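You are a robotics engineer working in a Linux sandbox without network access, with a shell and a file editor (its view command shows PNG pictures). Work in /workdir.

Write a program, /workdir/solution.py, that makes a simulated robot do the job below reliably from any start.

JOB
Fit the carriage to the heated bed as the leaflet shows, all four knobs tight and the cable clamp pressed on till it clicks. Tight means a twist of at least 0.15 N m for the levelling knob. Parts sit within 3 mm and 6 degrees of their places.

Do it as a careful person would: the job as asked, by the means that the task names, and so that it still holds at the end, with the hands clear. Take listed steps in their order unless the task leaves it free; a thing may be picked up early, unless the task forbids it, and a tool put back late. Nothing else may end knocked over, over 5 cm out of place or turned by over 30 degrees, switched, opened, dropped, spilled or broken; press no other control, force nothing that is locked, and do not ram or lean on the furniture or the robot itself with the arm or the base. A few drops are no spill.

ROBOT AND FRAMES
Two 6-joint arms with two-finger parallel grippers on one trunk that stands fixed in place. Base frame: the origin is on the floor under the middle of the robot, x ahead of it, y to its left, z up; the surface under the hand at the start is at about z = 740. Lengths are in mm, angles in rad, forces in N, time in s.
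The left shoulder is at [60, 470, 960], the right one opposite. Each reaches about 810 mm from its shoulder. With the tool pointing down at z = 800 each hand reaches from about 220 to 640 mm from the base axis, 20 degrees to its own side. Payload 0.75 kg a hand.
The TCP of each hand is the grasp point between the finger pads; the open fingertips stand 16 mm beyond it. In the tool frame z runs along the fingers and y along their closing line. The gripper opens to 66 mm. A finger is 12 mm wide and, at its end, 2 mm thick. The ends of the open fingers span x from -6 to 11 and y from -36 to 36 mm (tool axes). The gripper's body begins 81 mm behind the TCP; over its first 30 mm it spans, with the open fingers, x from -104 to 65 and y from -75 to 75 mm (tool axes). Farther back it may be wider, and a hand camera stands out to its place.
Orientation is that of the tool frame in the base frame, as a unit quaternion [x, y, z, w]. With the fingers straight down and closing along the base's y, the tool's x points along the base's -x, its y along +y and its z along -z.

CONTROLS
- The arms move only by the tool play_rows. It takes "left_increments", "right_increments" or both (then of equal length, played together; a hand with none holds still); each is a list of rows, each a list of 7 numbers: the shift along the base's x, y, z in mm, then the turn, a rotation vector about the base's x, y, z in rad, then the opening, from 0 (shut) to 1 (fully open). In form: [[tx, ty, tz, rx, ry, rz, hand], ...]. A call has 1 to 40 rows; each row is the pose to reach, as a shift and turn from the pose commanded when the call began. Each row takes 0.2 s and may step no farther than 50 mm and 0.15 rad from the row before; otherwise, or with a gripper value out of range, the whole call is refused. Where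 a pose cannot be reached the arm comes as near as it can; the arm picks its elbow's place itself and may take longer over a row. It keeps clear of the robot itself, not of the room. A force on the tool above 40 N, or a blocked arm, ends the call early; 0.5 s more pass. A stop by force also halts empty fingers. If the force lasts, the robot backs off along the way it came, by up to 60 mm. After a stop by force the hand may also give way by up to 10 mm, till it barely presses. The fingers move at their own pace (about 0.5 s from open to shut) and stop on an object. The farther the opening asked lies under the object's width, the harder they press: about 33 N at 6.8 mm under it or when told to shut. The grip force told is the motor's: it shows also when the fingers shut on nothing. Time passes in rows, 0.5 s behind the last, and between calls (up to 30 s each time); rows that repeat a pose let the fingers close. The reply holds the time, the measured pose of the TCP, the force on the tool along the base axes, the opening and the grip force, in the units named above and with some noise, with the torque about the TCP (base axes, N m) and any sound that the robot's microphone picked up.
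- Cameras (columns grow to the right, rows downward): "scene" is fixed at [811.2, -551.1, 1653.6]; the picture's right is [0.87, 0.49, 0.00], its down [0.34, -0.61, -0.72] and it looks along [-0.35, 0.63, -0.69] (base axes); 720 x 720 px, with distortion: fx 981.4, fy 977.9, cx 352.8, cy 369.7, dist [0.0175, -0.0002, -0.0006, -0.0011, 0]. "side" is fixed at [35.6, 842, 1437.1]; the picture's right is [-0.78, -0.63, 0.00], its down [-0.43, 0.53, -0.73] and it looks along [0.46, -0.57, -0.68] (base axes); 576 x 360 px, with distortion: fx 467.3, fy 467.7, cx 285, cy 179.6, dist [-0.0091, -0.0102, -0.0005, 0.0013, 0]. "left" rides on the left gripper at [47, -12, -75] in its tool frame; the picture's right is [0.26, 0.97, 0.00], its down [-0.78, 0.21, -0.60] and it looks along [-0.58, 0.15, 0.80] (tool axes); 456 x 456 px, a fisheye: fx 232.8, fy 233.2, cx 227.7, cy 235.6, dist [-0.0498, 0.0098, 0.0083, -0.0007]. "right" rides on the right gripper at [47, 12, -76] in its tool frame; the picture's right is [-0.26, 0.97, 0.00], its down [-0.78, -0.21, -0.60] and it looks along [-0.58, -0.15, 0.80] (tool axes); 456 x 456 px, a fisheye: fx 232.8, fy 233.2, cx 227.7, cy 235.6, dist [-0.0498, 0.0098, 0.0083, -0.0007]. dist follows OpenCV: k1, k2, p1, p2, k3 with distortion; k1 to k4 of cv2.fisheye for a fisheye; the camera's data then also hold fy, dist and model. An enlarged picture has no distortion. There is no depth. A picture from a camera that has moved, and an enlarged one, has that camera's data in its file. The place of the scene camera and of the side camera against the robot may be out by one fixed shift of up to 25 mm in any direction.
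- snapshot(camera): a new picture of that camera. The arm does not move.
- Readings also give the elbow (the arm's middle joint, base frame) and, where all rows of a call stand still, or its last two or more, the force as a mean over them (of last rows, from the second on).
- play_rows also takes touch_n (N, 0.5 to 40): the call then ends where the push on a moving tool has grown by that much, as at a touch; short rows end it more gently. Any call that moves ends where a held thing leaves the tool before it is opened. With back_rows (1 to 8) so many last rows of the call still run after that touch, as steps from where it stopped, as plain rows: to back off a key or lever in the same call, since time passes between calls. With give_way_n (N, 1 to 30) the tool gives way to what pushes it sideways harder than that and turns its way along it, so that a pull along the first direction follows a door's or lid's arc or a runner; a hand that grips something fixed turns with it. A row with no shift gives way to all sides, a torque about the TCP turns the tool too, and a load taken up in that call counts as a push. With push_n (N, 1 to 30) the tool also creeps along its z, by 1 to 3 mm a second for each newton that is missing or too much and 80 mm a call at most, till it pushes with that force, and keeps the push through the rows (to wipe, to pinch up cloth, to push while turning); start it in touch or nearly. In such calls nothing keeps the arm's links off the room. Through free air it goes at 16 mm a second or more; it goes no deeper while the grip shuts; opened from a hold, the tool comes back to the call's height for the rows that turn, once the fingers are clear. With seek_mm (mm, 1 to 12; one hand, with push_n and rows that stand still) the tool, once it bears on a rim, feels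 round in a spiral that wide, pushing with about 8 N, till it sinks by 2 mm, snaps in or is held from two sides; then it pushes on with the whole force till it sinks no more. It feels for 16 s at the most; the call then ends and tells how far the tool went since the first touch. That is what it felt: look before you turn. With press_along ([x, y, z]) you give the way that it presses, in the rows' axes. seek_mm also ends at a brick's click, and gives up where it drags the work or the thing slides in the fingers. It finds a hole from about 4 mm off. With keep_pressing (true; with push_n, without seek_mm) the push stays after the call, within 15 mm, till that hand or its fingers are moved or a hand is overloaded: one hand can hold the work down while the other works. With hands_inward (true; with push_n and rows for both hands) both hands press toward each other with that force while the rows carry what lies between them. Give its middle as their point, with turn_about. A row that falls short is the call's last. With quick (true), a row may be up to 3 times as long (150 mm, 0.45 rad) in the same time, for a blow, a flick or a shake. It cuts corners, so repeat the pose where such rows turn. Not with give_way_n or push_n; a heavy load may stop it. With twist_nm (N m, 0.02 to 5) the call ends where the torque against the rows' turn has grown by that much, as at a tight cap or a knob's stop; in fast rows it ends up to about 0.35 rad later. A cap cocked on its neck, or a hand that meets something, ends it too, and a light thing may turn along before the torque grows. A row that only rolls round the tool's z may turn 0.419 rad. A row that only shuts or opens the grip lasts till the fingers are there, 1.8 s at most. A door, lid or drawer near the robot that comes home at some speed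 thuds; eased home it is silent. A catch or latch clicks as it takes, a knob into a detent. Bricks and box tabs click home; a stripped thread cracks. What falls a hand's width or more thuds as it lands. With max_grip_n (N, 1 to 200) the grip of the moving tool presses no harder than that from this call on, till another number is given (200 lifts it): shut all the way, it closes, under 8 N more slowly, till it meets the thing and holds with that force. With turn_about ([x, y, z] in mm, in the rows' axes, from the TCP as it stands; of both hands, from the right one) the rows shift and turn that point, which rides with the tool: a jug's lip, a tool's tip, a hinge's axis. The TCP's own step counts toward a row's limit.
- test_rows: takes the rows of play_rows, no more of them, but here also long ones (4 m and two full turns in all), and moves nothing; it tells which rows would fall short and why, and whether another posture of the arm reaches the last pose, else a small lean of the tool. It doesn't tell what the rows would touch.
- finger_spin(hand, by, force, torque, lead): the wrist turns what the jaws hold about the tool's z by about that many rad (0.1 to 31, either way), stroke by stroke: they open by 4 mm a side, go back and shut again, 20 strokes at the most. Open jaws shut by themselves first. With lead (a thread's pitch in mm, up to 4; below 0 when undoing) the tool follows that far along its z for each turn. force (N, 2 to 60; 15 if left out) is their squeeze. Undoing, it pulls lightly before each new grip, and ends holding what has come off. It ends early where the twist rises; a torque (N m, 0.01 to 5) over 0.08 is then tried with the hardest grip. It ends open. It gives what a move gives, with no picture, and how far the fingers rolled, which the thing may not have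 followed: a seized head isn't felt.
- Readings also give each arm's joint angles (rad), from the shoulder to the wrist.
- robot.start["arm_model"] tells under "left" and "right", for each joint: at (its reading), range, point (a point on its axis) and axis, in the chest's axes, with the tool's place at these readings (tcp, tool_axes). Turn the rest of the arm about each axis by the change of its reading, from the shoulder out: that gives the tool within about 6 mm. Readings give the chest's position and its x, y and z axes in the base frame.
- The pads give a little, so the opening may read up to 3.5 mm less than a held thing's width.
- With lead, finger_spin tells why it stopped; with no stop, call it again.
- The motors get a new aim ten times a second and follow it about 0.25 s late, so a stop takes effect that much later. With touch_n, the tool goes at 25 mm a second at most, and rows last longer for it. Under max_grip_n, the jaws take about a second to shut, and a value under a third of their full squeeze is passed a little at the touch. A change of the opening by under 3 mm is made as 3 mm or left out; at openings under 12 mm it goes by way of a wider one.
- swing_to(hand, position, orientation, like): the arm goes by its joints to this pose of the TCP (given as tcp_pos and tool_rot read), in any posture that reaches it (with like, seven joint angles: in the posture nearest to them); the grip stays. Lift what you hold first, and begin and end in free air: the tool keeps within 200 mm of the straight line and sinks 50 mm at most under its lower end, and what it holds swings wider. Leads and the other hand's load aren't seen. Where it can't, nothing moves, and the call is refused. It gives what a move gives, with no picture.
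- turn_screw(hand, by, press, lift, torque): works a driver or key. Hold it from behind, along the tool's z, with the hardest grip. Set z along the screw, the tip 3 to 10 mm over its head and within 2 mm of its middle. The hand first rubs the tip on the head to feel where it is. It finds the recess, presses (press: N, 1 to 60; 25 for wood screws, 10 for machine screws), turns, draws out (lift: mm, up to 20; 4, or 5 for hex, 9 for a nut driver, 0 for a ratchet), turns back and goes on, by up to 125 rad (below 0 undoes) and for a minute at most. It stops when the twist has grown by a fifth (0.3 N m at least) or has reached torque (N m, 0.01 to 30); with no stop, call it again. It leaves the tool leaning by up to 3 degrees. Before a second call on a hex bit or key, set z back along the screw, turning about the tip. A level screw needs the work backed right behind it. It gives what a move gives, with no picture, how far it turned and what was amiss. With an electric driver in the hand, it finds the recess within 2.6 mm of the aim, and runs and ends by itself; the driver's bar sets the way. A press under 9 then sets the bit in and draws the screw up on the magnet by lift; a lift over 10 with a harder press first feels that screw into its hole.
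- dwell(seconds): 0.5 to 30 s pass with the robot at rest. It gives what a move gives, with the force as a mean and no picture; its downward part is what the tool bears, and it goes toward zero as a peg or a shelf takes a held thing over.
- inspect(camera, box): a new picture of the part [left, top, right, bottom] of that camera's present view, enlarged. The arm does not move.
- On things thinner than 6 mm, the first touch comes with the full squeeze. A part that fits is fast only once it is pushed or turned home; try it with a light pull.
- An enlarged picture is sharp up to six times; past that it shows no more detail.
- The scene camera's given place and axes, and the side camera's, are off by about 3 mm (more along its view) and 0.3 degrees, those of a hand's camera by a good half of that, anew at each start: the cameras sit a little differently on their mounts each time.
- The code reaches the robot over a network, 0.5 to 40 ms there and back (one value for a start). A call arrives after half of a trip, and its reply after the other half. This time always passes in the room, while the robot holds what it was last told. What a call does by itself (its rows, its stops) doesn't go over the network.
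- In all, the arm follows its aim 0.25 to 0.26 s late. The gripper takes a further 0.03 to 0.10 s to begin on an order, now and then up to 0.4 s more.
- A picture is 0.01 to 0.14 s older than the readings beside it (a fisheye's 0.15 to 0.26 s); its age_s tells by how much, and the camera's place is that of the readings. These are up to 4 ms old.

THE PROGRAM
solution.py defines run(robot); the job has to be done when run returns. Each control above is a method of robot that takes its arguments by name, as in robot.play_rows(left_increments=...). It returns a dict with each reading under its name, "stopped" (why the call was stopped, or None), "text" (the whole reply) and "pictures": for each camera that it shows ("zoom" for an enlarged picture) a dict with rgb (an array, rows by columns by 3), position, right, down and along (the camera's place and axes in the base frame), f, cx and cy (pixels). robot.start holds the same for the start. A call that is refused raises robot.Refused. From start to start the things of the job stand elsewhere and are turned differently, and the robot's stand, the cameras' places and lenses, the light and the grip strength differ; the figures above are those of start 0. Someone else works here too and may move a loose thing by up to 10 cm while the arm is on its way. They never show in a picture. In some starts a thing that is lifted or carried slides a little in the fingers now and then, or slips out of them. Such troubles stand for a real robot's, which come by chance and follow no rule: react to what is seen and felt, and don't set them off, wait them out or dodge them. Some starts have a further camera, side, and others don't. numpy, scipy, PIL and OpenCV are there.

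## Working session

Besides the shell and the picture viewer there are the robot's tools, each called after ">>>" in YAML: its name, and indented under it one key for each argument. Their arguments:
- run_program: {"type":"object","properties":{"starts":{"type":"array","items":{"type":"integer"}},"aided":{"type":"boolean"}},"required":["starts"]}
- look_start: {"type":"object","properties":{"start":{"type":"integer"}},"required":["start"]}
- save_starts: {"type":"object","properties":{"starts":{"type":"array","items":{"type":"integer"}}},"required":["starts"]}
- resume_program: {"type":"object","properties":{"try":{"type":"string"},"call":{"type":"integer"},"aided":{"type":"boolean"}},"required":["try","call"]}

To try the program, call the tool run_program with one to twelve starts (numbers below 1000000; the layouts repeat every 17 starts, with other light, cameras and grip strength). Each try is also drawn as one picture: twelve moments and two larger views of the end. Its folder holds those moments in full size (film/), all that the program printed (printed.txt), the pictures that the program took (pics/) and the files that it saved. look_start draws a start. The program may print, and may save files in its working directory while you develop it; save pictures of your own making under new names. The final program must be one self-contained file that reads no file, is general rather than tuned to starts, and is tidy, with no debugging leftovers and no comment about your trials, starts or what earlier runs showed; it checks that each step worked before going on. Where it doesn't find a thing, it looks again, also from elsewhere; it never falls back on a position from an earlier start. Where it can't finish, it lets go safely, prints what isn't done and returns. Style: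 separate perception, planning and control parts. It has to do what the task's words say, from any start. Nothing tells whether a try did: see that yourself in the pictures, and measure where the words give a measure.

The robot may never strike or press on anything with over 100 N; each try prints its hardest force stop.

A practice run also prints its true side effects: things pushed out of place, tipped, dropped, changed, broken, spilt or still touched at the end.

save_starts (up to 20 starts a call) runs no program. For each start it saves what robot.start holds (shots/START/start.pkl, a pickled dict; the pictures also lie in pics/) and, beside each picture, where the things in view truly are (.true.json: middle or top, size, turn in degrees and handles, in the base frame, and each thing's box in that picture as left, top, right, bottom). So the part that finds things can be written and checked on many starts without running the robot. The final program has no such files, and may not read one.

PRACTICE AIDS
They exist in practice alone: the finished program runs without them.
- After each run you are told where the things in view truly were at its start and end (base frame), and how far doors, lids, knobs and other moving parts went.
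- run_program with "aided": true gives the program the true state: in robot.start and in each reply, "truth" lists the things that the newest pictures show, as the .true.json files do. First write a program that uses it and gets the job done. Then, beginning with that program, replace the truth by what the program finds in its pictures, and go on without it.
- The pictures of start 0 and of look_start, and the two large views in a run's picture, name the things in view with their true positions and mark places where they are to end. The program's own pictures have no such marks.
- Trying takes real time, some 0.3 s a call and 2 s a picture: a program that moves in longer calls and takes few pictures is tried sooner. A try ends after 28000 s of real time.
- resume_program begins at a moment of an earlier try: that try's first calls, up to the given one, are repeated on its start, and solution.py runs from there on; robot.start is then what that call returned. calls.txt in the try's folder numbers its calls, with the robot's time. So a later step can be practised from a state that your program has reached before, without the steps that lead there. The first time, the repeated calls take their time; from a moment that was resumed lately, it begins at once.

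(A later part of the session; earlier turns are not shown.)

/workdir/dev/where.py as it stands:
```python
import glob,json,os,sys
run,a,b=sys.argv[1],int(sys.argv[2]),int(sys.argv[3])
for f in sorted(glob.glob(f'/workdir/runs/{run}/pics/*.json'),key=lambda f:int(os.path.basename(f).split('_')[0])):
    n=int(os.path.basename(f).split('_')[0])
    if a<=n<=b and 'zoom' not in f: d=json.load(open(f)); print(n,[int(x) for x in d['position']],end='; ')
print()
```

>>> run_program:
  starts: [131,132,133,134,135,136,137,138,139,140,141,142]

```text
start 131: the program ran to its end; ended at 1444 s after 1163 calls; force stops 0; side effects: none; picture: runs/049_start131/film.png
truly, at the start (base frame, mm): heated bed middle [426.0, 304.0, 758.0], turned -87.0 degrees; bed carriage middle [436.0, 539.0, 752.0], turned -99.0 degrees; silicone spacer middle [369.0, 101.0, 749.0], turned -67.0 degrees; silicone spacer middle [364.0, 40.0, 749.0], turned -88.0 degrees; silicone spacer middle [301.0, -17.0, 749.0], turned -66.0 degrees; silicone spacer middle [374.0, -74.0, 749.0], turned -73.0 degrees; cable clamp middle [409.0, -21.0, 747.0], turned -83.0 degrees; levelling knob middle [415.0, 105.0, 747.0], turned -91.0 degrees; levelling knob middle [314.0, 156.0, 747.0], turned -103.0 degrees; levelling knob middle [525.0, 139.0, 747.0], turned -60.0 degrees; levelling knob middle [477.0, 67.0, 747.0], turned -84.0 degrees; terminal block middle [370.0, -280.0, 750.0], turned -90.0 degrees; plug-in relay middle [370.0, -335.0, 751.0], turned -90.0 degrees; plug-in relay middle [370.0, -390.0, 751.0], turned -90.0 degrees
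truly, at the end (base frame, mm): heated bed middle [422.0, 309.0, 758.0], turned -90.0 degrees; bed carriage middle [409.0, 309.0, 773.0], turned -90.0 degrees; silicone spacer middle [481.0, 236.0, 752.0], turned -113.0 degrees; silicone spacer middle [338.0, 382.0, 752.0], turned 74.0 degrees; silicone spacer middle [482.0, 381.0, 752.0], turned -156.0 degrees; silicone spacer middle [337.0, 238.0, 752.0], turned -158.0 degrees; cable clamp middle [487.0, 309.0, 750.0], turned -90.0 degrees; levelling knob middle [482.0, 381.0, 772.0], turned 101.0 degrees; levelling knob middle [338.0, 382.0, 772.0], turned 15.0 degrees; levelling knob middle [481.0, 237.0, 772.0], turned 55.0 degrees; levelling knob middle [337.0, 238.0, 772.0], turned 32.0 degrees; plug-in relay middle [370.0, -390.0, 751.0], turned -90.0 degrees; plug-in relay middle [370.0, -335.0, 751.0], turned -90.0 degrees; terminal block middle [370.0, -280.0, 750.0], turned -90.0 degrees; main board middle [490.0, -370.0, 752.0], turned -90.0 degrees; controller casing middle [490.0, -530.0, 769.0], turned -90.0 degrees
The carriage is fitted.

start 132: the program ran to its end; ended at 1423 s after 1128 calls; force stops 0; side effects: none; picture: runs/049_start132/film.png
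truly, at the start (base frame, mm): heated bed middle [492.0, 277.0, 758.0], turned -87.0 degrees; bed carriage middle [481.0, 513.0, 752.0], turned -109.0 degrees; silicone spacer middle [388.0, 155.0, 749.0], turned -122.0 degrees; silicone spacer middle [319.0, 51.0, 749.0], turned -96.0 degrees; silicone spacer middle [303.0, 128.0, 749.0], turned -55.0 degrees; silicone spacer middle [424.0, -56.0, 749.0], turned -112.0 degrees; cable clamp middle [501.0, 51.0, 747.0], turned -60.0 degrees; levelling knob middle [339.0, 174.0, 747.0], turned -89.0 degrees; levelling knob middle [426.0, 79.0, 747.0], turned -119.0 degrees; levelling knob middle [523.0, 119.0, 747.0], turned -84.0 degrees; levelling knob middle [586.0, 89.0, 747.0], turned -63.0 degrees; terminal block middle [370.0, -280.0, 750.0], turned -90.0 degrees; plug-in relay middle [370.0, -335.0, 751.0], turned -90.0 degrees
truly, at the end (base frame, mm): heated bed middle [486.0, 290.0, 758.0], turned -85.0 degrees; bed carriage middle [473.0, 288.0, 773.0], turned -86.0 degrees; silicone spacer middle [551.0, 222.0, 752.0], turned -153.0 degrees; silicone spacer middle [539.0, 366.0, 752.0], turned -154.0 degrees; silicone spacer middle [396.0, 355.0, 752.0], turned 102.0 degrees; silicone spacer middle [407.0, 212.0, 752.0], turned -173.0 degrees; cable clamp middle [551.0, 295.0, 750.0], turned 94.0 degrees; levelling knob middle [395.0, 355.0, 772.0], turned 26.0 degrees; levelling knob middle [407.0, 211.0, 772.0], turned 15.0 degrees; levelling knob middle [550.0, 223.0, 772.0], turned 24.0 degrees; levelling knob middle [539.0, 366.0, 772.0], turned -7.0 degrees; plug-in relay middle [370.0, -390.0, 751.0], turned -90.0 degrees; plug-in relay middle [370.0, -335.0, 751.0], turned -90.0 degrees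; terminal block middle [370.0, -280.0, 750.0], turned -90.0 degrees; main board middle [490.0, -370.0, 752.0], turned -90.0 degrees; controller casing middle [490.0, -530.0, 769.0], turned -90.0 degrees
The carriage is fitted.

start 133: the program ran to its end; ended at 1544 s after 1194 calls; force stops 0; side effects: none; picture: runs/049_start133/film.png
truly, at the start (base frame, mm): heated bed middle [488.0, 266.0, 758.0], turned -91.0 degrees; bed carriage middle [434.0, 550.0, 752.0], turned -108.0 degrees; silicone spacer middle [287.0, 135.0, 749.0], turned -95.0 degrees; silicone spacer middle [393.0, 145.0, 749.0], turned -102.0 degrees; silicone spacer middle [366.0, 1.0, 749.0], turned -59.0 degrees; silicone spacer middle [307.0, 86.0, 749.0], turned -109.0 degrees; cable clamp middle [530.0, -53.0, 747.0], turned -113.0 degrees; levelling knob middle [345.0, 156.0, 747.0], turned -77.0 degrees; levelling knob middle [419.0, 15.0, 747.0], turned -90.0 degrees; levelling knob middle [426.0, 94.0, 747.0], turned -105.0 degrees; levelling knob middle [533.0, 9.0, 747.0], turned -102.0 degrees; terminal block middle [370.0, -280.0, 750.0], turned -90.0 degrees; plug-in relay middle [370.0, -335.0, 751.0], turned -90.0 degrees; leaflet middle [749.0, 371.0, 873.0], turned -77.0 degrees; plug-in relay middle [370.0, -390.0, 751.0], turned -90.0 degrees; main board middle [490.0, -370.0, 752.0], turned -90.0 degrees
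truly, at the end (base frame, mm): heated bed middle [486.0, 268.0, 758.0], turned -90.0 degrees; bed carriage middle [473.0, 269.0, 773.0], turned -90.0 degrees; silicone spacer middle [402.0, 341.0, 752.0], turned 89.0 degrees; silicone spacer middle [545.0, 196.0, 752.0], turned -158.0 degrees; silicone spacer middle [401.0, 196.0, 752.0], turned 112.0 degrees; silicone spacer middle [546.0, 339.0, 752.0], turned 156.0 degrees; cable clamp middle [551.0, 268.0, 750.0], turned -90.0 degrees; levelling knob middle [402.0, 341.0, 772.0], turned 35.0 degrees; levelling knob middle [401.0, 197.0, 772.0], turned 56.0 degrees; levelling knob middle [545.0, 196.0, 772.0], turned 11.0 degrees; levelling knob middle [546.0, 340.0, 772.0], turned -40.0 degrees; plug-in relay middle [370.0, -390.0, 751.0], turned -90.0 degrees; plug-in relay middle [370.0, -335.0, 751.0], turned -90.0 degrees; terminal block middle [370.0, -280.0, 750.0], turned -90.0 degrees; main board middle [490.0, -370.0, 752.0], turned -90.0 degrees; controller casing middle [490.0, -530.0, 769.0], turned -90.0 degrees
The carriage is fitted.

start 134: the program ran to its end; ended at 1542 s after 1212 calls; force stops 0; side effects: none; picture: runs/049_start134/film.png
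truly, at the start (base frame, mm): heated bed middle [413.0, 300.0, 758.0], turned -79.0 degrees; bed carriage middle [461.0, 560.0, 752.0], turned -108.0 degrees; silicone spacer middle [306.0, 114.0, 749.0], turned -102.0 degrees; silicone spacer middle [372.0, 70.0, 749.0], turned -86.0 degrees; silicone spacer middle [300.0, 33.0, 749.0], turned -85.0 degrees; silicone spacer middle [434.0, -12.0, 749.0], turned -97.0 degrees; cable clamp middle [534.0, -30.0, 747.0], turned -112.0 degrees; levelling knob middle [434.0, 120.0, 747.0], turned -78.0 degrees; levelling knob middle [428.0, 46.0, 747.0], turned -98.0 degrees; levelling knob middle [573.0, 188.0, 747.0], turned -89.0 degrees; levelling knob middle [507.0, 53.0, 747.0], turned -117.0 degrees; terminal block middle [370.0, -280.0, 750.0], turned -90.0 degrees; plug-in relay middle [370.0, -335.0, 751.0], turned -90.0 degrees; leaflet middle [785.0, 226.0, 873.0], turned -79.0 degrees
truly, at the end (base frame, mm): heated bed middle [405.0, 305.0, 758.0], turned -82.0 degrees; bed carriage middle [392.0, 304.0, 773.0], turned -82.0 degrees; silicone spacer middle [311.0, 365.0, 752.0], turned 62.0 degrees; silicone spacer middle [474.0, 242.0, 752.0], turned -150.0 degrees; silicone spacer middle [454.0, 385.0, 752.0], turned -165.0 degrees; silicone spacer middle [331.0, 223.0, 752.0], turned 175.0 degrees; cable clamp middle [469.0, 314.0, 750.0], turned -82.0 degrees; levelling knob middle [311.0, 365.0, 772.0], turned 50.0 degrees; levelling knob middle [331.0, 222.0, 772.0], turned 38.0 degrees; levelling knob middle [473.0, 242.0, 772.0], turned -76.0 degrees; levelling knob middle [454.0, 385.0, 772.0], turned -20.0 degrees; plug-in relay middle [370.0, -390.0, 751.0], turned -90.0 degrees; plug-in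 relay middle [370.0, -335.0, 751.0], turned -90.0 degrees; terminal block middle [370.0, -280.0, 750.0], turned -90.0 degrees; main board middle [490.0, -370.0, 752.0], turned -90.0 degrees; controller casing middle [490.0, -530.0, 769.0], turned -90.0 degrees
cable clamp: the fingers did not take it
The carriage is fitted.

start 135: the program ran to its end; ended at 1372 s after 1138 calls; force stops 0; side effects: none; picture: runs/049_start135/film.png
truly, at the start (base frame, mm): heated bed middle [472.0, 296.0, 758.0], turned -98.0 degrees; bed carriage middle [481.0, 538.0, 752.0], turned -83.0 degrees; silicone spacer middle [314.0, 170.0, 749.0], turned -112.0 degrees; silicone spacer middle [354.0, 66.0, 749.0], turned -120.0 degrees; silicone spacer middle [440.0, -43.0, 749.0], turned -109.0 degrees; silicone spacer middle [300.0, -11.0, 749.0], turned -120.0 degrees; cable clamp middle [478.0, 55.0, 747.0], turned -87.0 degrees; levelling knob middle [421.0, 110.0, 747.0], turned -86.0 degrees; levelling knob middle [410.0, 23.0, 747.0], turned -109.0 degrees; levelling knob middle [541.0, 113.0, 747.0], turned -98.0 degrees; levelling knob middle [604.0, 112.0, 747.0], turned -102.0 degrees; terminal block middle [370.0, -280.0, 750.0], turned -90.0 degrees; plug-in relay middle [370.0, -335.0, 751.0], turned -90.0 degrees; leaflet middle [796.0, 363.0, 873.0], turned -82.0 degrees; plug-in relay middle [370.0, -390.0, 751.0], turned -90.0 degrees; main board middle [490.0, -370.0, 752.0], turned -90.0 degrees
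truly, at the end (base frame, mm): heated bed middle [467.0, 298.0, 758.0], turned -100.0 degrees; bed carriage middle [454.0, 300.0, 773.0], turned -100.0 degrees; silicone spacer middle [514.0, 217.0, 752.0], turned -165.0 degrees; silicone spacer middle [396.0, 383.0, 752.0], turned 57.0 degrees; silicone spacer middle [538.0, 359.0, 752.0], turned 15.0 degrees; silicone spacer middle [372.0, 241.0, 752.0], turned 58.0 degrees; cable clamp middle [531.0, 287.0, 750.0], turned -99.0 degrees; levelling knob middle [395.0, 383.0, 772.0], turned 40.0 degrees; levelling knob middle [371.0, 241.0, 772.0], turned 10.0 degrees; levelling knob middle [513.0, 217.0, 772.0], turned -165.0 degrees; levelling knob middle [537.0, 359.0, 772.0], turned -58.0 degrees; plug-in relay middle [370.0, -390.0, 751.0], turned -90.0 degrees; plug-in relay middle [370.0, -335.0, 751.0], turned -90.0 degrees; terminal block middle [370.0, -280.0, 750.0], turned -90.0 degrees; main board middle [490.0, -370.0, 752.0], turned -90.0 degrees; controller casing middle [490.0, -530.0, 769.0], turned -90.0 degrees
The carriage is fitted.

start 136: the program ran to its end; ended at 1694 s after 1389 calls; force stops 0; side effects: none; picture: runs/049_start136/film.png
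truly, at the start (base frame, mm): heated bed middle [503.0, 302.0, 758.0], turned -94.0 degrees; bed carriage middle [386.0, 532.0, 752.0], turned -99.0 degrees; silicone spacer middle [313.0, 166.0, 749.0], turned -112.0 degrees; silicone spacer middle [434.0, -3.0, 749.0], turned -124.0 degrees; silicone spacer middle [320.0, 82.0, 749.0], turned -88.0 degrees; silicone spacer middle [449.0, -89.0, 749.0], turned -85.0 degrees; cable clamp middle [488.0, -34.0, 747.0], turned -107.0 degrees; levelling knob middle [412.0, 145.0, 747.0], turned -99.0 degrees; levelling knob middle [445.0, 56.0, 747.0], turned -111.0 degrees; levelling knob middle [580.0, 148.0, 747.0], turned -74.0 degrees; levelling knob middle [564.0, 17.0, 747.0], turned -63.0 degrees; terminal block middle [370.0, -280.0, 750.0], turned -90.0 degrees; leaflet middle [739.0, 163.0, 873.0], turned -93.0 degrees; plug-in relay middle [370.0, -335.0, 751.0], turned -90.0 degrees
truly, at the end (base frame, mm): heated bed middle [501.0, 301.0, 758.0], turned -97.0 degrees; bed carriage middle [489.0, 302.0, 773.0], turned -97.0 degrees; silicone spacer middle [552.0, 223.0, 752.0], turned -164.0 degrees; silicone spacer middle [569.0, 366.0, 752.0], turned 60.0 degrees; silicone spacer middle [425.0, 382.0, 752.0], turned 107.0 degrees; silicone spacer middle [409.0, 240.0, 752.0], turned 134.0 degrees; cable clamp middle [566.0, 294.0, 750.0], turned -96.0 degrees; levelling knob middle [425.0, 383.0, 772.0], turned 44.0 degrees; levelling knob middle [568.0, 366.0, 772.0], turned 68.0 degrees; levelling knob middle [552.0, 223.0, 772.0], turned -152.0 degrees; levelling knob middle [409.0, 240.0, 772.0], turned -179.0 degrees; plug-in relay middle [370.0, -390.0, 751.0], turned -90.0 degrees; plug-in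 relay middle [370.0, -335.0, 751.0], turned -90.0 degrees; terminal block middle [370.0, -280.0, 750.0], turned -90.0 degrees; main board middle [490.0, -370.0, 752.0], turned -90.0 degrees; controller casing middle [490.0, -530.0, 769.0], turned -90.0 degrees
spacer: it did not stay on
The carriage is fitted.

start 137: the program ran to its end; ended at 1535 s after 1283 calls; force stops 0; side effects: none; picture: runs/049_start137/film.png
truly, at the start (base frame, mm): heated bed middle [516.0, 291.0, 758.0], turned -94.0 degrees; bed carriage middle [383.0, 510.0, 752.0], turned -76.0 degrees; silicone spacer middle [317.0, 120.0, 749.0], turned -86.0 degrees; silicone spacer middle [304.0, 82.0, 749.0], turned -76.0 degrees; silicone spacer middle [427.0, -25.0, 749.0], turned -109.0 degrees; silicone spacer middle [351.0, -54.0, 749.0], turned -126.0 degrees; cable clamp middle [546.0, -42.0, 747.0], turned -104.0 degrees; levelling knob middle [409.0, 117.0, 747.0], turned -73.0 degrees; levelling knob middle [347.0, 168.0, 747.0], turned -75.0 degrees; levelling knob middle [489.0, 123.0, 747.0], turned -99.0 degrees; levelling knob middle [589.0, 141.0, 747.0], turned -68.0 degrees; terminal block middle [370.0, -280.0, 750.0], turned -90.0 degrees; leaflet middle [803.0, 314.0, 873.0], turned -77.0 degrees; plug-in relay middle [370.0, -335.0, 751.0], turned -90.0 degrees; plug-in relay middle [370.0, -390.0, 751.0], turned -90.0 degrees
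truly, at the end (base frame, mm): heated bed middle [507.0, 301.0, 758.0], turned -95.0 degrees; bed carriage middle [494.0, 302.0, 773.0], turned -95.0 degrees; silicone spacer middle [561.0, 224.0, 752.0], turned -162.0 degrees; silicone spacer middle [429.0, 380.0, 752.0], turned 108.0 degrees; silicone spacer middle [572.0, 368.0, 752.0], turned 17.0 degrees; silicone spacer middle [417.0, 235.0, 752.0], turned 121.0 degrees; cable clamp middle [572.0, 296.0, 750.0], turned -95.0 degrees; levelling knob middle [417.0, 236.0, 772.0], turned 61.0 degrees; levelling knob middle [428.0, 379.0, 772.0], turned 57.0 degrees; levelling knob middle [572.0, 368.0, 772.0], turned 94.0 degrees; levelling knob middle [560.0, 224.0, 772.0], turned -129.0 degrees; plug-in relay middle [370.0, -390.0, 751.0], turned -90.0 degrees; terminal block middle [370.0, -280.0, 750.0], turned -90.0 degrees; main board middle [490.0, -370.0, 752.0], turned -90.0 degrees; controller casing middle [490.0, -530.0, 769.0], turned -90.0 degrees
The carriage is fitted.

start 138: the program ran to its end; ended at 1421 s after 1093 calls; force stops 0; side effects: none; picture: runs/049_start138/film.png
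truly, at the start (base frame, mm): heated bed middle [410.0, 269.0, 758.0], turned -92.0 degrees; bed carriage middle [421.0, 550.0, 752.0], turned -75.0 degrees; silicone spacer middle [341.0, 150.0, 749.0], turned -68.0 degrees; silicone spacer middle [353.0, 63.0, 749.0], turned -104.0 degrees; silicone spacer middle [309.0, 3.0, 749.0], turned -120.0 degrees; silicone spacer middle [459.0, -66.0, 749.0], turned -113.0 degrees; cable clamp middle [554.0, -46.0, 747.0], turned -123.0 degrees; levelling knob middle [413.0, 95.0, 747.0], turned -101.0 degrees; levelling knob middle [422.0, 15.0, 747.0], turned -81.0 degrees; levelling knob middle [577.0, 227.0, 747.0], turned -90.0 degrees; levelling knob middle [518.0, 79.0, 747.0], turned -77.0 degrees; terminal block middle [370.0, -280.0, 750.0], turned -90.0 degrees; plug-in relay middle [370.0, -335.0, 751.0], turned -90.0 degrees; plug-in relay middle [370.0, -390.0, 751.0], turned -90.0 degrees; main board middle [490.0, -370.0, 752.0], turned -90.0 degrees; leaflet middle [750.0, 186.0, 873.0], turned -81.0 degrees
truly, at the end (base frame, mm): heated bed middle [404.0, 276.0, 758.0], turned -93.0 degrees; bed carriage middle [391.0, 276.0, 773.0], turned -93.0 degrees; silicone spacer middle [458.0, 201.0, 752.0], turned -114.0 degrees; silicone spacer middle [323.0, 354.0, 752.0], turned 72.0 degrees; silicone spacer middle [467.0, 345.0, 752.0], turned 154.0 degrees; silicone spacer middle [315.0, 209.0, 752.0], turned 155.0 degrees; cable clamp middle [469.0, 272.0, 750.0], turned -94.0 degrees; levelling knob middle [458.0, 201.0, 772.0], turned 175.0 degrees; levelling knob middle [315.0, 209.0, 772.0], turned 63.0 degrees; levelling knob middle [323.0, 353.0, 772.0], turned 89.0 degrees; levelling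 knob middle [467.0, 345.0, 772.0], turned 6.0 degrees; plug-in relay middle [370.0, -390.0, 751.0], turned -90.0 degrees; plug-in relay middle [370.0, -335.0, 751.0], turned -90.0 degrees; terminal block middle [370.0, -280.0, 750.0], turned -90.0 degrees; main board middle [490.0, -370.0, 752.0], turned -90.0 degrees; controller casing middle [490.0, -530.0, 769.0], turned -90.0 degrees
The carriage is fitted.

start 139: the program ran to its end; ended at 1558 s after 1232 calls; force stops 0; side effects: none; picture: runs/049_start139/film.png
truly, at the start (base frame, mm): heated bed middle [470.0, 287.0, 758.0], turned -89.0 degrees; bed carriage middle [452.0, 516.0, 752.0], turned -127.0 degrees; silicone spacer middle [467.0, 120.0, 749.0], turned -54.0 degrees; silicone spacer middle [387.0, 44.0, 749.0], turned -123.0 degrees; silicone spacer middle [367.0, -11.0, 749.0], turned -107.0 degrees; silicone spacer middle [371.0, -87.0, 749.0], turned -106.0 degrees; cable clamp middle [459.0, -89.0, 747.0], turned -71.0 degrees; levelling knob middle [411.0, 119.0, 747.0], turned -103.0 degrees; levelling knob middle [446.0, 32.0, 747.0], turned -94.0 degrees; levelling knob middle [533.0, 123.0, 747.0], turned -61.0 degrees; levelling knob middle [576.0, 36.0, 747.0], turned -70.0 degrees; leaflet middle [736.0, 351.0, 873.0], turned -98.0 degrees; terminal block middle [370.0, -280.0, 750.0], turned -90.0 degrees; plug-in relay middle [370.0, -335.0, 751.0], turned -90.0 degrees
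truly, at the end (base frame, mm): heated bed middle [463.0, 288.0, 758.0], turned -92.0 degrees; bed carriage middle [450.0, 288.0, 773.0], turned -92.0 degrees; silicone spacer middle [520.0, 214.0, 752.0], turned -109.0 degrees; silicone spacer middle [380.0, 362.0, 752.0], turned 51.0 degrees; silicone spacer middle [524.0, 358.0, 752.0], turned -160.0 degrees; silicone spacer middle [375.0, 218.0, 752.0], turned 177.0 degrees; cable clamp middle [528.0, 286.0, 750.0], turned -91.0 degrees; levelling knob middle [380.0, 362.0, 772.0], turned 16.0 degrees; levelling knob middle [524.0, 358.0, 772.0], turned -38.0 degrees; levelling knob middle [520.0, 214.0, 772.0], turned 53.0 degrees; levelling knob middle [376.0, 218.0, 772.0], turned 158.0 degrees; plug-in relay middle [370.0, -390.0, 751.0], turned -90.0 degrees; terminal block middle [370.0, -280.0, 750.0], turned -90.0 degrees; controller casing middle [490.0, -530.0, 769.0], turned -90.0 degrees; main board middle [490.0, -370.0, 752.0], turned -90.0 degrees; display module middle [390.0, -680.0, 763.0], turned -90.0 degrees
The carriage is fitted.

start 140: the program ran to its end; ended at 1479 s after 1172 calls; force stops 0; side effects: none; picture: runs/049_start140/film.png
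truly, at the start (base frame, mm): heated bed middle [456.0, 311.0, 758.0], turned -88.0 degrees; bed carriage middle [420.0, 532.0, 752.0], turned -95.0 degrees; silicone spacer middle [342.0, 135.0, 749.0], turned -110.0 degrees; silicone spacer middle [386.0, 85.0, 749.0], turned -102.0 degrees; silicone spacer middle [314.0, 52.0, 749.0], turned -105.0 degrees; silicone spacer middle [379.0, -49.0, 749.0], turned -78.0 degrees; cable clamp middle [463.0, -22.0, 747.0], turned -76.0 degrees; levelling knob middle [438.0, 138.0, 747.0], turned -92.0 degrees; levelling knob middle [457.0, 63.0, 747.0], turned -87.0 degrees; levelling knob middle [531.0, 146.0, 747.0], turned -114.0 degrees; levelling knob middle [526.0, 42.0, 747.0], turned -91.0 degrees; terminal block middle [370.0, -280.0, 750.0], turned -90.0 degrees; plug-in relay middle [370.0, -335.0, 751.0], turned -90.0 degrees; plug-in relay middle [370.0, -390.0, 751.0], turned -90.0 degrees; leaflet middle [744.0, 220.0, 873.0], turned -83.0 degrees; main board middle [490.0, -370.0, 752.0], turned -90.0 degrees
truly, at the end (base frame, mm): heated bed middle [452.0, 316.0, 758.0], turned -90.0 degrees; bed carriage middle [439.0, 316.0, 773.0], turned -90.0 degrees; silicone spacer middle [511.0, 244.0, 752.0], turned -159.0 degrees; silicone spacer middle [367.0, 388.0, 752.0], turned 67.0 degrees; silicone spacer middle [511.0, 388.0, 752.0], turned 157.0 degrees; silicone spacer middle [367.0, 245.0, 752.0], turned -157.0 degrees; cable clamp middle [517.0, 316.0, 750.0], turned -90.0 degrees; levelling knob middle [367.0, 388.0, 772.0], turned 112.0 degrees; levelling knob middle [511.0, 388.0, 772.0], turned 93.0 degrees; levelling knob middle [511.0, 244.0, 772.0], turned 109.0 degrees; levelling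 knob middle [367.0, 244.0, 772.0], turned 107.0 degrees; plug-in relay middle [370.0, -390.0, 751.0], turned -90.0 degrees; plug-in relay middle [370.0, -335.0, 751.0], turned -90.0 degrees; terminal block middle [370.0, -280.0, 750.0], turned -90.0 degrees; main board middle [490.0, -370.0, 752.0], turned -90.0 degrees; controller casing middle [490.0, -530.0, 769.0], turned -90.0 degrees
The carriage is fitted.

start 141: the program ran to its end; ended at 1600 s after 1285 calls; force stops 0; side effects: none; picture: runs/049_start141/film.png
truly, at the start (base frame, mm): heated bed middle [443.0, 281.0, 758.0], turned -92.0 degrees; bed carriage middle [427.0, 555.0, 752.0], turned -91.0 degrees; silicone spacer middle [334.0, 125.0, 749.0], turned -115.0 degrees; silicone spacer middle [336.0, 70.0, 749.0], turned -125.0 degrees; silicone spacer middle [402.0, -9.0, 749.0], turned -102.0 degrees; silicone spacer middle [303.0, 6.0, 749.0], turned -80.0 degrees; cable clamp middle [444.0, -44.0, 747.0], turned -107.0 degrees; levelling knob middle [423.0, 143.0, 747.0], turned -82.0 degrees; levelling knob middle [426.0, 55.0, 747.0], turned -57.0 degrees; levelling knob middle [595.0, 231.0, 747.0], turned -110.0 degrees; levelling knob middle [511.0, 135.0, 747.0], turned -85.0 degrees; terminal block middle [370.0, -280.0, 750.0], turned -90.0 degrees; plug-in relay middle [370.0, -335.0, 751.0], turned -90.0 degrees; plug-in relay middle [370.0, -390.0, 751.0], turned -90.0 degrees; main board middle [490.0, -370.0, 752.0], turned -90.0 degrees
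truly, at the end (base frame, mm): heated bed middle [431.0, 292.0, 758.0], turned -94.0 degrees; bed carriage middle [417.0, 292.0, 773.0], turned -94.0 degrees; silicone spacer middle [485.0, 215.0, 752.0], turned -160.0 degrees; silicone spacer middle [351.0, 370.0, 752.0], turned 50.0 degrees; silicone spacer middle [494.0, 359.0, 752.0], turned 53.0 degrees; silicone spacer middle [342.0, 225.0, 752.0], turned 112.0 degrees; cable clamp middle [496.0, 288.0, 750.0], turned -94.0 degrees; levelling knob middle [351.0, 369.0, 772.0], turned 64.0 degrees; levelling knob middle [341.0, 226.0, 772.0], turned 74.0 degrees; levelling knob middle [495.0, 360.0, 772.0], turned 78.0 degrees; levelling knob middle [485.0, 216.0, 772.0], turned 11.0 degrees; plug-in relay middle [370.0, -390.0, 751.0], turned -90.0 degrees; plug-in relay middle [370.0, -335.0, 751.0], turned -90.0 degrees; terminal block middle [370.0, -280.0, 750.0], turned -90.0 degrees; main board middle [490.0, -370.0, 752.0], turned -90.0 degrees; controller casing middle [490.0, -530.0, 769.0], turned -90.0 degrees
The carriage is fitted.

start 142: the program ran to its end; ended at 1448 s after 1125 calls; force stops 0; side effects: none; picture: runs/049_start142/film.png
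truly, at the start (base frame, mm): heated bed middle [474.0, 298.0, 758.0], turned -82.0 degrees; bed carriage middle [491.0, 553.0, 752.0], turned -81.0 degrees; silicone spacer middle [396.0, 85.0, 749.0], turned -70.0 degrees; silicone spacer middle [291.0, 104.0, 749.0], turned -95.0 degrees; silicone spacer middle [446.0, 34.0, 749.0], turned -82.0 degrees; silicone spacer middle [329.0, -11.0, 749.0], turned -71.0 degrees; cable clamp middle [475.0, -76.0, 747.0], turned -78.0 degrees; levelling knob middle [357.0, 157.0, 747.0], turned -78.0 degrees; levelling knob middle [432.0, 139.0, 747.0], turned -121.0 degrees; levelling knob middle [584.0, 101.0, 747.0], turned -85.0 degrees; levelling knob middle [512.0, 26.0, 747.0], turned -88.0 degrees; terminal block middle [370.0, -280.0, 750.0], turned -90.0 degrees; plug-in relay middle [370.0, -335.0, 751.0], turned -90.0 degrees; plug-in relay middle [370.0, -390.0, 751.0], turned -90.0 degrees; main board middle [490.0, -370.0, 752.0], turned -90.0 degrees
truly, at the end (base frame, mm): heated bed middle [461.0, 304.0, 758.0], turned -84.0 degrees; bed carriage middle [448.0, 302.0, 773.0], turned -84.0 degrees; silicone spacer middle [527.0, 239.0, 752.0], turned -108.0 degrees; silicone spacer middle [369.0, 366.0, 752.0], turned 67.0 degrees; silicone spacer middle [513.0, 381.0, 752.0], turned -149.0 degrees; silicone spacer middle [385.0, 223.0, 752.0], turned 106.0 degrees; cable clamp middle [526.0, 311.0, 750.0], turned -84.0 degrees; levelling knob middle [369.0, 366.0, 772.0], turned 54.0 degrees; levelling knob middle [512.0, 382.0, 772.0], turned 71.0 degrees; levelling knob middle [527.0, 238.0, 772.0], turned -116.0 degrees; levelling knob middle [384.0, 223.0, 772.0], turned 160.0 degrees;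 plug-in relay middle [370.0, -390.0, 751.0], turned -90.0 degrees; plug-in relay middle [370.0, -335.0, 751.0], turned -90.0 degrees; terminal block middle [370.0, -280.0, 750.0], turned -90.0 degrees; main board middle [490.0, -370.0, 752.0], turned -90.0 degrees; controller casing middle [490.0, -530.0, 769.0], turned -90.0 degrees
The carriage is fitted.
```

```bash
cd /workdir && md5sum solution.py dev/versions/v4.py runs/049_start131/solution.py
cat > /tmp/ends.py <<'E'
import numpy as np
# bed x,y,yaw | carriage x,y,yaw | clamp x,y,yaw | spacers | knobs   (true end poses of run 049)
E={131:((422,309,-90),(409,309,-90),(487,309,-90),[(481,236),(338,382),(482,381),(337,238)],[(482,381),(338,382),(481,237),(337,238)]),
132:((486,290,-85),(473,288,-86),(551,295,94),[(551,222),(539,366),(396,355),(407,212)],[(395,355),(407,211),(550,223),(539,366)]),
133:((486,268,-90),(473,269,-90),(551,268,-90),[(402,341),(545,196),(401,196),(546,339)],[(402,341),(401,197),(545,196),(546,340)]),
134:((405,305,-82),(392,304,-82),(469,314,-82),[(311,365),(474,242),(454,385),(331,223)],[(311,365),(331,222),(473,242),(454,385)]),
135:((467,298,-100),(454,300,-100),(531,287,-99),[(514,217),(396,383),(538,359),(372,241)],[(395,383),(371,241),(513,217),(537,359)]),
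136:((501,301,-97),(489,302,-97),(566,294,-96),[(552,223),(569,366),(425,382),(409,240)],[(425,383),(568,366),(552,223),(409,240)]),
137:((507,301,-95),(494,302,-95),(572,296,-95),[(561,224),(429,380),(572,368),(417,235)],[(417,236),(428,379),(572,368),(560,224)]),
138:((404,276,-93),(391,276,-93),(469,272,-94),[(458,201),(323,354),(467,345),(315,209)],[(458,201),(315,209),(323,353),(467,345)]),
139:((463,288,-92),(450,288,-92),(528,286,-91),[(520,214),(380,362),(524,358),(375,218)],[(380,362),(524,358),(520,214),(376,218)]),
140:((452,316,-90),(439,316,-90),(517,316,-90),[(511,244),(367,388),(511,388),(367,245)],[(367,388),(511,388),(511,244),(367,244)]),
141:((431,292,-94),(417,292,-94),(496,288,-94),[(485,215),(351,370),(494,359),(342,225)],[(351,369),(341,226),(495,360),(485,216)]),
142:((461,304,-84),(448,302,-84),(526,311,-84),[(527,239),(369,366),(513,381),(385,223)],[(369,366),(512,382),(527,238),(384,223)])}
for s,(b,c,k,sp,kn) in E.items():
    a=np.radians(b[2]); R=np.array([[np.cos(a),-np.sin(a)],[np.sin(a),np.cos(a)]]); o=np.array(b[:2])+R@[0,-13]
    loc=lambda p:R.T@(np.array(p[:2])-o); st=lambda P:max(np.linalg.norm(abs(loc(p))-72) for p in P)
    print(s,'carriage %.1f mm %d deg'%(np.linalg.norm(loc(c)),c[2]-b[2]),'clamp %.1f mm %d deg'%(np.linalg.norm(loc(k)-[0,78]),k[2]-b[2]),'spacers %.1f knobs %.1f'%(st(sp),st(kn)))
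E
python3 /tmp/ends.py
python3 dev/where.py 049_start132 70 200; python3 dev/where.py 049_start134 70 260; python3 dev/where.py 049_start136 230 700
```

```text
329e5ca1bfee3d85ca6f2746f399c41f  solution.py
329e5ca1bfee3d85ca6f2746f399c41f  dev/versions/v4.py
329e5ca1bfee3d85ca6f2746f399c41f  runs/049_start131/solution.py
131 carriage 0.0 mm 0 deg clamp 0.0 mm 0 deg spacers 1.4 knobs 1.4
132 carriage 0.9 mm -1 deg clamp 0.7 mm 179 deg spacers 1.4 knobs 1.1
133 carriage 1.0 mm 0 deg clamp 0.0 mm 0 deg spacers 1.4 knobs 1.4
134 carriage 0.8 mm 0 deg clamp 0.4 mm 0 deg spacers 1.1 knobs 0.8
135 carriage 0.3 mm 0 deg clamp 0.3 mm 1 deg spacers 1.5 knobs 1.0
136 carriage 1.1 mm 0 deg clamp 1.0 mm 1 deg spacers 1.4 knobs 1.4
137 carriage 0.1 mm 0 deg clamp 0.7 mm 0 deg spacers 1.9 knobs 1.3
138 carriage 0.7 mm 0 deg clamp 0.6 mm -1 deg spacers 1.7 knobs 1.2
139 carriage 0.5 mm 0 deg clamp 0.3 mm 1 deg spacers 1.1 knobs 1.1
140 carriage 0.0 mm 0 deg clamp 0.0 mm 0 deg spacers 1.0 knobs 0.0
141 carriage 1.4 mm 0 deg clamp 0.6 mm 0 deg spacers 1.4 knobs 0.8
142 carriage 0.6 mm 0 deg clamp 0.4 mm 0 deg spacers 1.1 knobs 0.7
71 [284, 57, 1022]; 77 [462, 92, 880]; 81 [323, 480, 1024]; 85 [375, 165, 985]; 90 [283, 57, 1022]; 94 [510, 92, 851]; 132 [418, 42, 889]; 154 [512, 262, 907]; 167 [512, 263, 853]; 191 [509, 264, 837]; 196 [510, 264, 887]; 198 [511, 264, 888]; 
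70 [278, 62, 1026]; 77 [209, -389, 1096]; 82 [406, -29, 946]; 87 [346, -61, 924]; 91 [345, 18, 923]; 96 [324, 32, 946]; 100 [316, -5, 1003]; 105 [278, -6, 928]; 109 [278, 73, 923]; 114 [241, 7, 922]; 118 [242, 87, 924]; 123 [214, 76, 1001]; 129 [496, -99, 864]; 147 [380, 279, 1047]; 151 [319, 480, 1028]; 154 [371, 167, 986]; 159 [276, 63, 1025]; 162 [430, 320, 899]; 167 [408, 0, 889]; 207 [326, 6, 892]; 226 [439, 299, 896]; 238 [438, 300, 858]; 
252 [516, 280, 835]; 257 [518, 279, 886]; 261 [516, 283, 886]; 280 [518, 284, 890]; 285 [261, 149, 889]; 302 [514, 247, 891]; 309 [515, 247, 877]; 338 [514, 245, 849]; 343 [514, 245, 888]; 347 [276, 106, 888]; 367 [463, 347, 899]; 374 [465, 346, 885]; 392 [463, 346, 871]; 400 [464, 347, 897]; 408 [462, 348, 886]; 454 [462, 348, 839]; 460 [465, 348, 892]; 465 [406, 44, 882]; 485 [535, 317, 900]; 494 [533, 318, 876]; 545 [532, 319, 844]; 550 [534, 319, 882]; 555 [390, 278, 1041]; 558 [330, 482, 1024]; 561 [381, 162, 986]; 566 [288, 54, 1021]; 569 [516, 360, 892]; 574 [519, 362, 887]; 592 [540, 327, 891]; 603 [540, 326, 878]; 627 [539, 326, 870]; 632 [539, 326, 890]; 644 [538, 325, 880]; 686 [539, 326, 834]; 692 [540, 326, 890]; 697 [411, -81, 897]; 
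```

View /workdir/runs/049_start132/film.png

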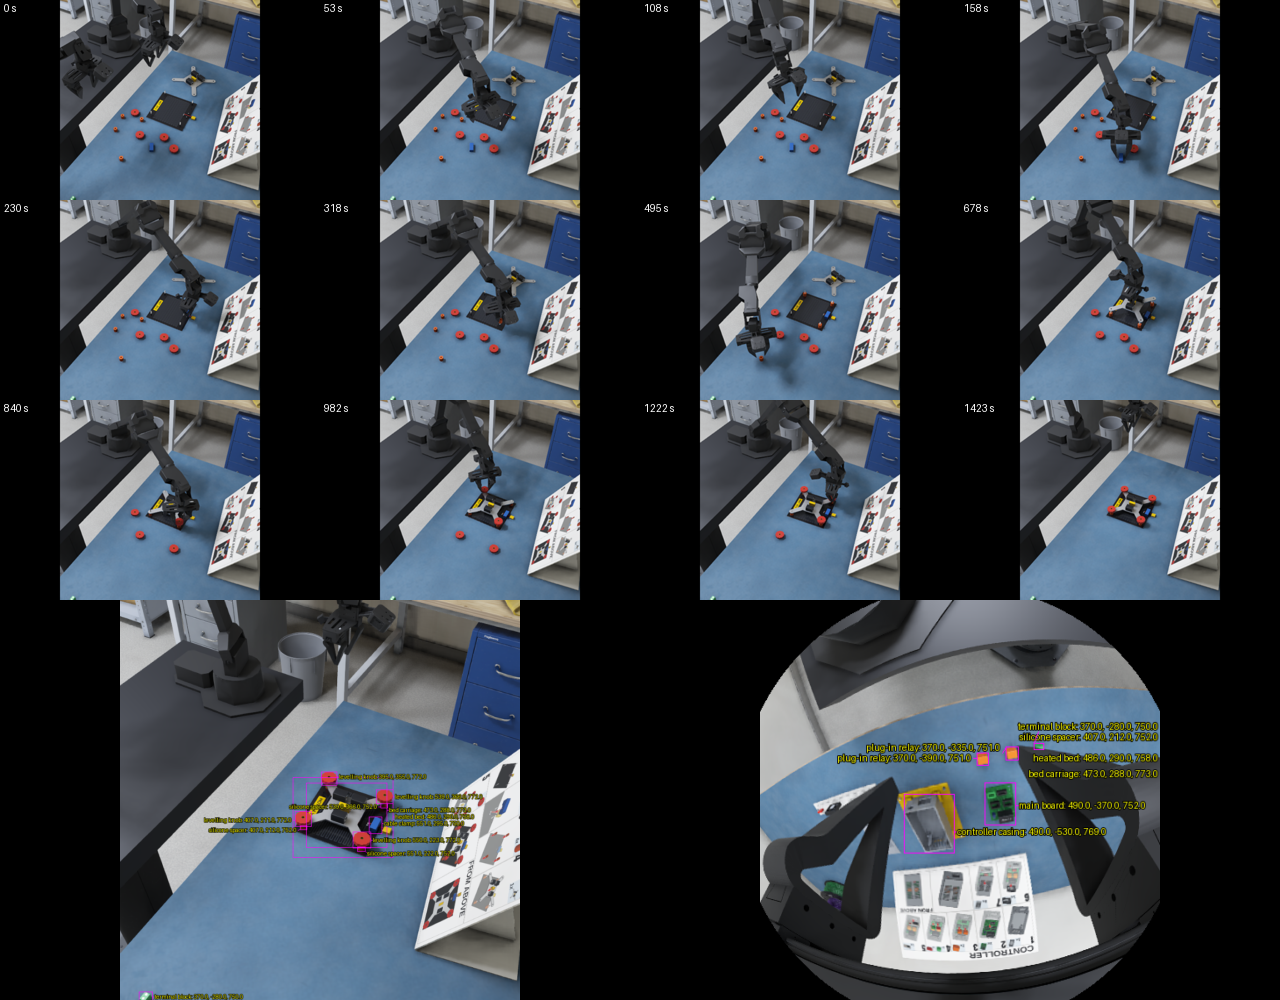

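```bash
cd /workdir && md5sum solution.py dev/versions/v4.py && wc -l solution.py && ls runs | tail -15 && cat runs/049_start132/printed.txt && ls runs/049_start132 && ls runs/049_start132/pics | grep png | head -80 && cat dev/pics.py
```

```text
329e5ca1bfee3d85ca6f2746f399c41f  solution.py
329e5ca1bfee3d85ca6f2746f399c41f  dev/versions/v4.py
1795 solution.py
048_start65
048_start67
048_start84
049_start131
049_start132
049_start133
049_start134
049_start135
049_start136
049_start137
049_start138
049_start139
049_start140
049_start141
049_start142
The carriage is fitted.
calls.txt
film
film.png
pics
printed.txt
solution.py
000_left.png
000_right.png
000_scene.png
000_side.png
007_left.png
008_left.png
013_left.png
017_left.png
021_left.png
025_left.png
029_left.png
033_left.png
036_left.png
037_zoom.png
042_left.png
046_left.png
050_left.png
056_left.png
060_left.png
061_zoom.png
062_zoom.png
063_zoom.png
064_zoom.png
065_zoom.png
066_zoom.png
067_zoom.png
071_left.png
072_zoom.png
073_zoom.png
077_left.png
081_left.png
085_left.png
086_zoom.png
087_zoom.png
090_left.png
094_left.png
095_zoom.png
1000_zoom.png
1003_left.png
1004_zoom.png
1014_zoom.png
1021_zoom.png
1027_zoom.png
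1036_zoom.png
1042_zoom.png
1048_zoom.png
1055_zoom.png
1067_zoom.png
1071_left.png
1072_zoom.png
1073_zoom.png
1086_zoom.png
108_zoom.png
1090_zoom.png
1091_left.png
1100_zoom.png
1101_left.png
1120_zoom.png
1121_left.png
1126_left.png
1127_zoom.png
1128_left.png
1129_zoom.png
1142_zoom.png
1148_zoom.png
1154_zoom.png
1161_zoom.png
1167_zoom.png
1173_zoom.png
1184_zoom.png
132_left.png
133_zoom.png
149_zoom.png
153_zoom.png
154_left.png
166_zoom.png
167_left.png
190_zoom.png
191_left.png
196_left.png
import glob,cv2,numpy as np,sys,re,os
sys.path.insert(0,'/workdir/dev')
from plot import grid
run=sys.argv[1]; cols=int(sys.argv[2]); size=int(sys.argv[3]); want=sys.argv[4:]
fs={int(os.path.basename(f).split('_')[0]):f for f in glob.glob(f'/workdir/runs/{run}/pics/*.png')}
ns=[]
for w in want:
    if '-' in w: a,b=map(int,w.split('-')); ns+=[n for n in sorted(fs) if a<=n<=b]
    else: ns.append(int(w))
ims=[]
for n in ns:
    im=cv2.resize(cv2.imread(fs[n]),(size,size),interpolation=cv2.INTER_AREA)
    for c,t in (((255,255,255),3),((0,0,0),1)): cv2.putText(im,os.path.basename(fs[n])[:-4],(4,16),0,.5,c,t)
    ims.append(im)
grid(ims,cols,'/workdir/v/a.png')
```

```bash
cd /workdir && cat runs/049_start134/printed.txt; echo ------; cat runs/049_start136/printed.txt; echo -----; ls shots | head -40; python3 - <<'E'
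import json,glob
f=sorted(glob.glob('shots/*/pics/*scene*.true.json')+glob.glob('shots/*/*scene*.true.json'))
print(len(f))
if f:
    print(f[0]); print(open(f[0]).read()[:5000])
E
```

```text
cable clamp: the fingers did not take it
The carriage is fitted.
------
spacer: it did not stay on
The carriage is fitted.
-----
0
1
10
11
12
120
13
14
15
16
2
3
4
5
6
7
8
9
18
shots/0/pics/000_scene.true.json
{"time_s": 0.0, "things": [{"name": "heated bed", "centre": [503.0, 302.0, 758.0], "size": [180.0, 206.0, 36.0], "yaw": -94.0, "tilt": 0, "foot_top_z": [740.0, 776.0], "box": [357, 313, 545, 456]}, {"name": "bed carriage", "centre": [386.0, 532.0, 752.0], "size": [166.0, 166.0, 25.0], "yaw": -99.0, "tilt": 0, "foot_top_z": [740.0, 765.0], "box": [379, 219, 529, 314]}, {"name": "silicone spacer", "centre": [313.0, 166.0, 749.0], "size": [16.0, 16.0, 18.0], "yaw": -112.0, "tilt": 0, "foot_top_z": [740.0, 758.0], "box": [274, 387, 287, 406]}, {"name": "silicone spacer", "centre": [434.0, -3.0, 749.0], "size": [16.0, 16.0, 18.0], "yaw": -124.0, "tilt": 0, "foot_top_z": [740.0, 758.0], "box": [285, 517, 300, 538]}, {"name": "silicone spacer", "centre": [320.0, 82.0, 749.0], "size": [16.0, 16.0, 18.0], "yaw": -88.0, "tilt": 0, "foot_top_z": [740.0, 758.0], "box": [242, 432, 256, 452]}, {"name": "silicone spacer", "centre": [449.0, -89.0, 749.0], "size": [16.0, 16.0, 18.0], "yaw": -85.0, "tilt": 0, "foot_top_z": [740.0, 758.0], "box": [253, 579, 269, 601]}, {"name": "cable clamp", "centre": [488.0, -34.0, 747.0], "size": [36.0, 16.0, 14.0], "yaw": -107.0, "tilt": 0, "foot_top_z": [740.0, 754.0], "box": [303, 552, 337, 586]}, {"name": "levelling knob", "centre": [412.0, 145.0, 747.0], "size": [37.0, 37.0, 14.0], "yaw": -99.0, "tilt": 0, "foot_top_z": [740.0, 754.0], "box": [325, 422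, 356, 449]}, {"name": "levelling knob", "centre": [445.0, 56.0, 747.0], "size": [37.0, 37.0, 14.0], "yaw": -111.0, "tilt": 0, "foot_top_z": [740.0, 754.0], "box": [311, 480, 344, 510]}, {"name": "levelling knob", "centre": [580.0, 148.0, 747.0], "size": [37.0, 37.0, 14.0], "yaw": -74.0, "tilt": 0, "foot_top_z": [740.0, 754.0], "box": [451, 470, 484, 500]}, {"name": "levelling knob", "centre": [564.0, 17.0, 747.0], "size": [37.0, 37.0, 14.0], "yaw": -63.0, "tilt": 0, "foot_top_z": [740.0, 754.0], "box": [386, 544, 422, 578]}, {"name": "terminal block", "centre": [370.0, -280.0, 750.0], "size": [16.0, 12.0, 21.0], "yaw": -90.0, "tilt": 0, "foot_top_z": [740.0, 761.0], "box": [71, 689, 95, 715]}, {"name": "plug-in relay", "centre": [370.0, -335.0, 751.0], "size": [19.0, 15.0, 23.0], "yaw": -90.0, "tilt": 0, "foot_top_z": [740.0, 763.0], "box": [36, 734, 54, 741]}, {"name": "plug-in relay", "centre": [370.0, -390.0, 751.0], "size": [19.0, 15.0, 23.0], "yaw": -90.0, "tilt": 0, "foot_top_z": [740.0, 763.0]}, {"name": "main board", "centre": [490.0, -370.0, 752.0], "size": [58.0, 92.0, 24.0], "yaw": -90.0, "tilt": 0, "foot_top_z": [740.0, 764.0]}, {"name": "leaflet", "centre": [739.0, 163.0, 873.0], "size": [420.0, 193.0, 265.0], "yaw": -93.0, "tilt": 0, "foot_top_z": [740.0, 1005.0], "box": [436, 299, 725, 730]}]}
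```

```bash
cd /workdir && python3 dev/pics.py 049_start132 5 380 77 94 95 108 132 133 149 153 154 166 167 190 191 196 198 && cp v/a.png v/c132.png && python3 dev/pics.py 049_start134 5 380 120-200 && cp v/a.png v/c134.png; ls runs/049_start134/pics | grep png | sort -n | sed -n 25,60p | tr '\n' ' '; echo; ls runs/049_start136/pics | grep png | sort -n | awk -F_ '$1>=480 && $1<=700' | tr '\n' ' '
```

```text
065_zoom.png 066_zoom.png 070_left.png 071_zoom.png 072_zoom.png 073_zoom.png 077_right.png 082_right.png 083_zoom.png 087_right.png 088_zoom.png 091_right.png 092_zoom.png 096_right.png 097_zoom.png 100_right.png 101_zoom.png 105_right.png 106_zoom.png 109_right.png 110_zoom.png 114_right.png 115_zoom.png 118_right.png 119_zoom.png 123_right.png 124_zoom.png 129_right.png 130_zoom.png 147_left.png 151_left.png 154_left.png 155_zoom.png 159_left.png 162_left.png 167_right.png 
481_zoom.png 484_zoom.png 485_left.png 493_zoom.png 494_left.png 543_zoom.png 544_zoom.png 545_left.png 550_left.png 551_zoom.png 552_zoom.png 555_left.png 558_left.png 561_left.png 562_zoom.png 566_left.png 569_left.png 570_zoom.png 571_zoom.png 574_left.png 575_zoom.png 588_zoom.png 591_zoom.png 592_left.png 602_zoom.png 603_left.png 626_zoom.png 627_left.png 630_zoom.png 631_zoom.png 632_left.png 643_zoom.png 644_left.png 675_zoom.png 685_zoom.png 686_left.png 692_left.png 693_zoom.png 697_right.png 698_zoom.png 
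```

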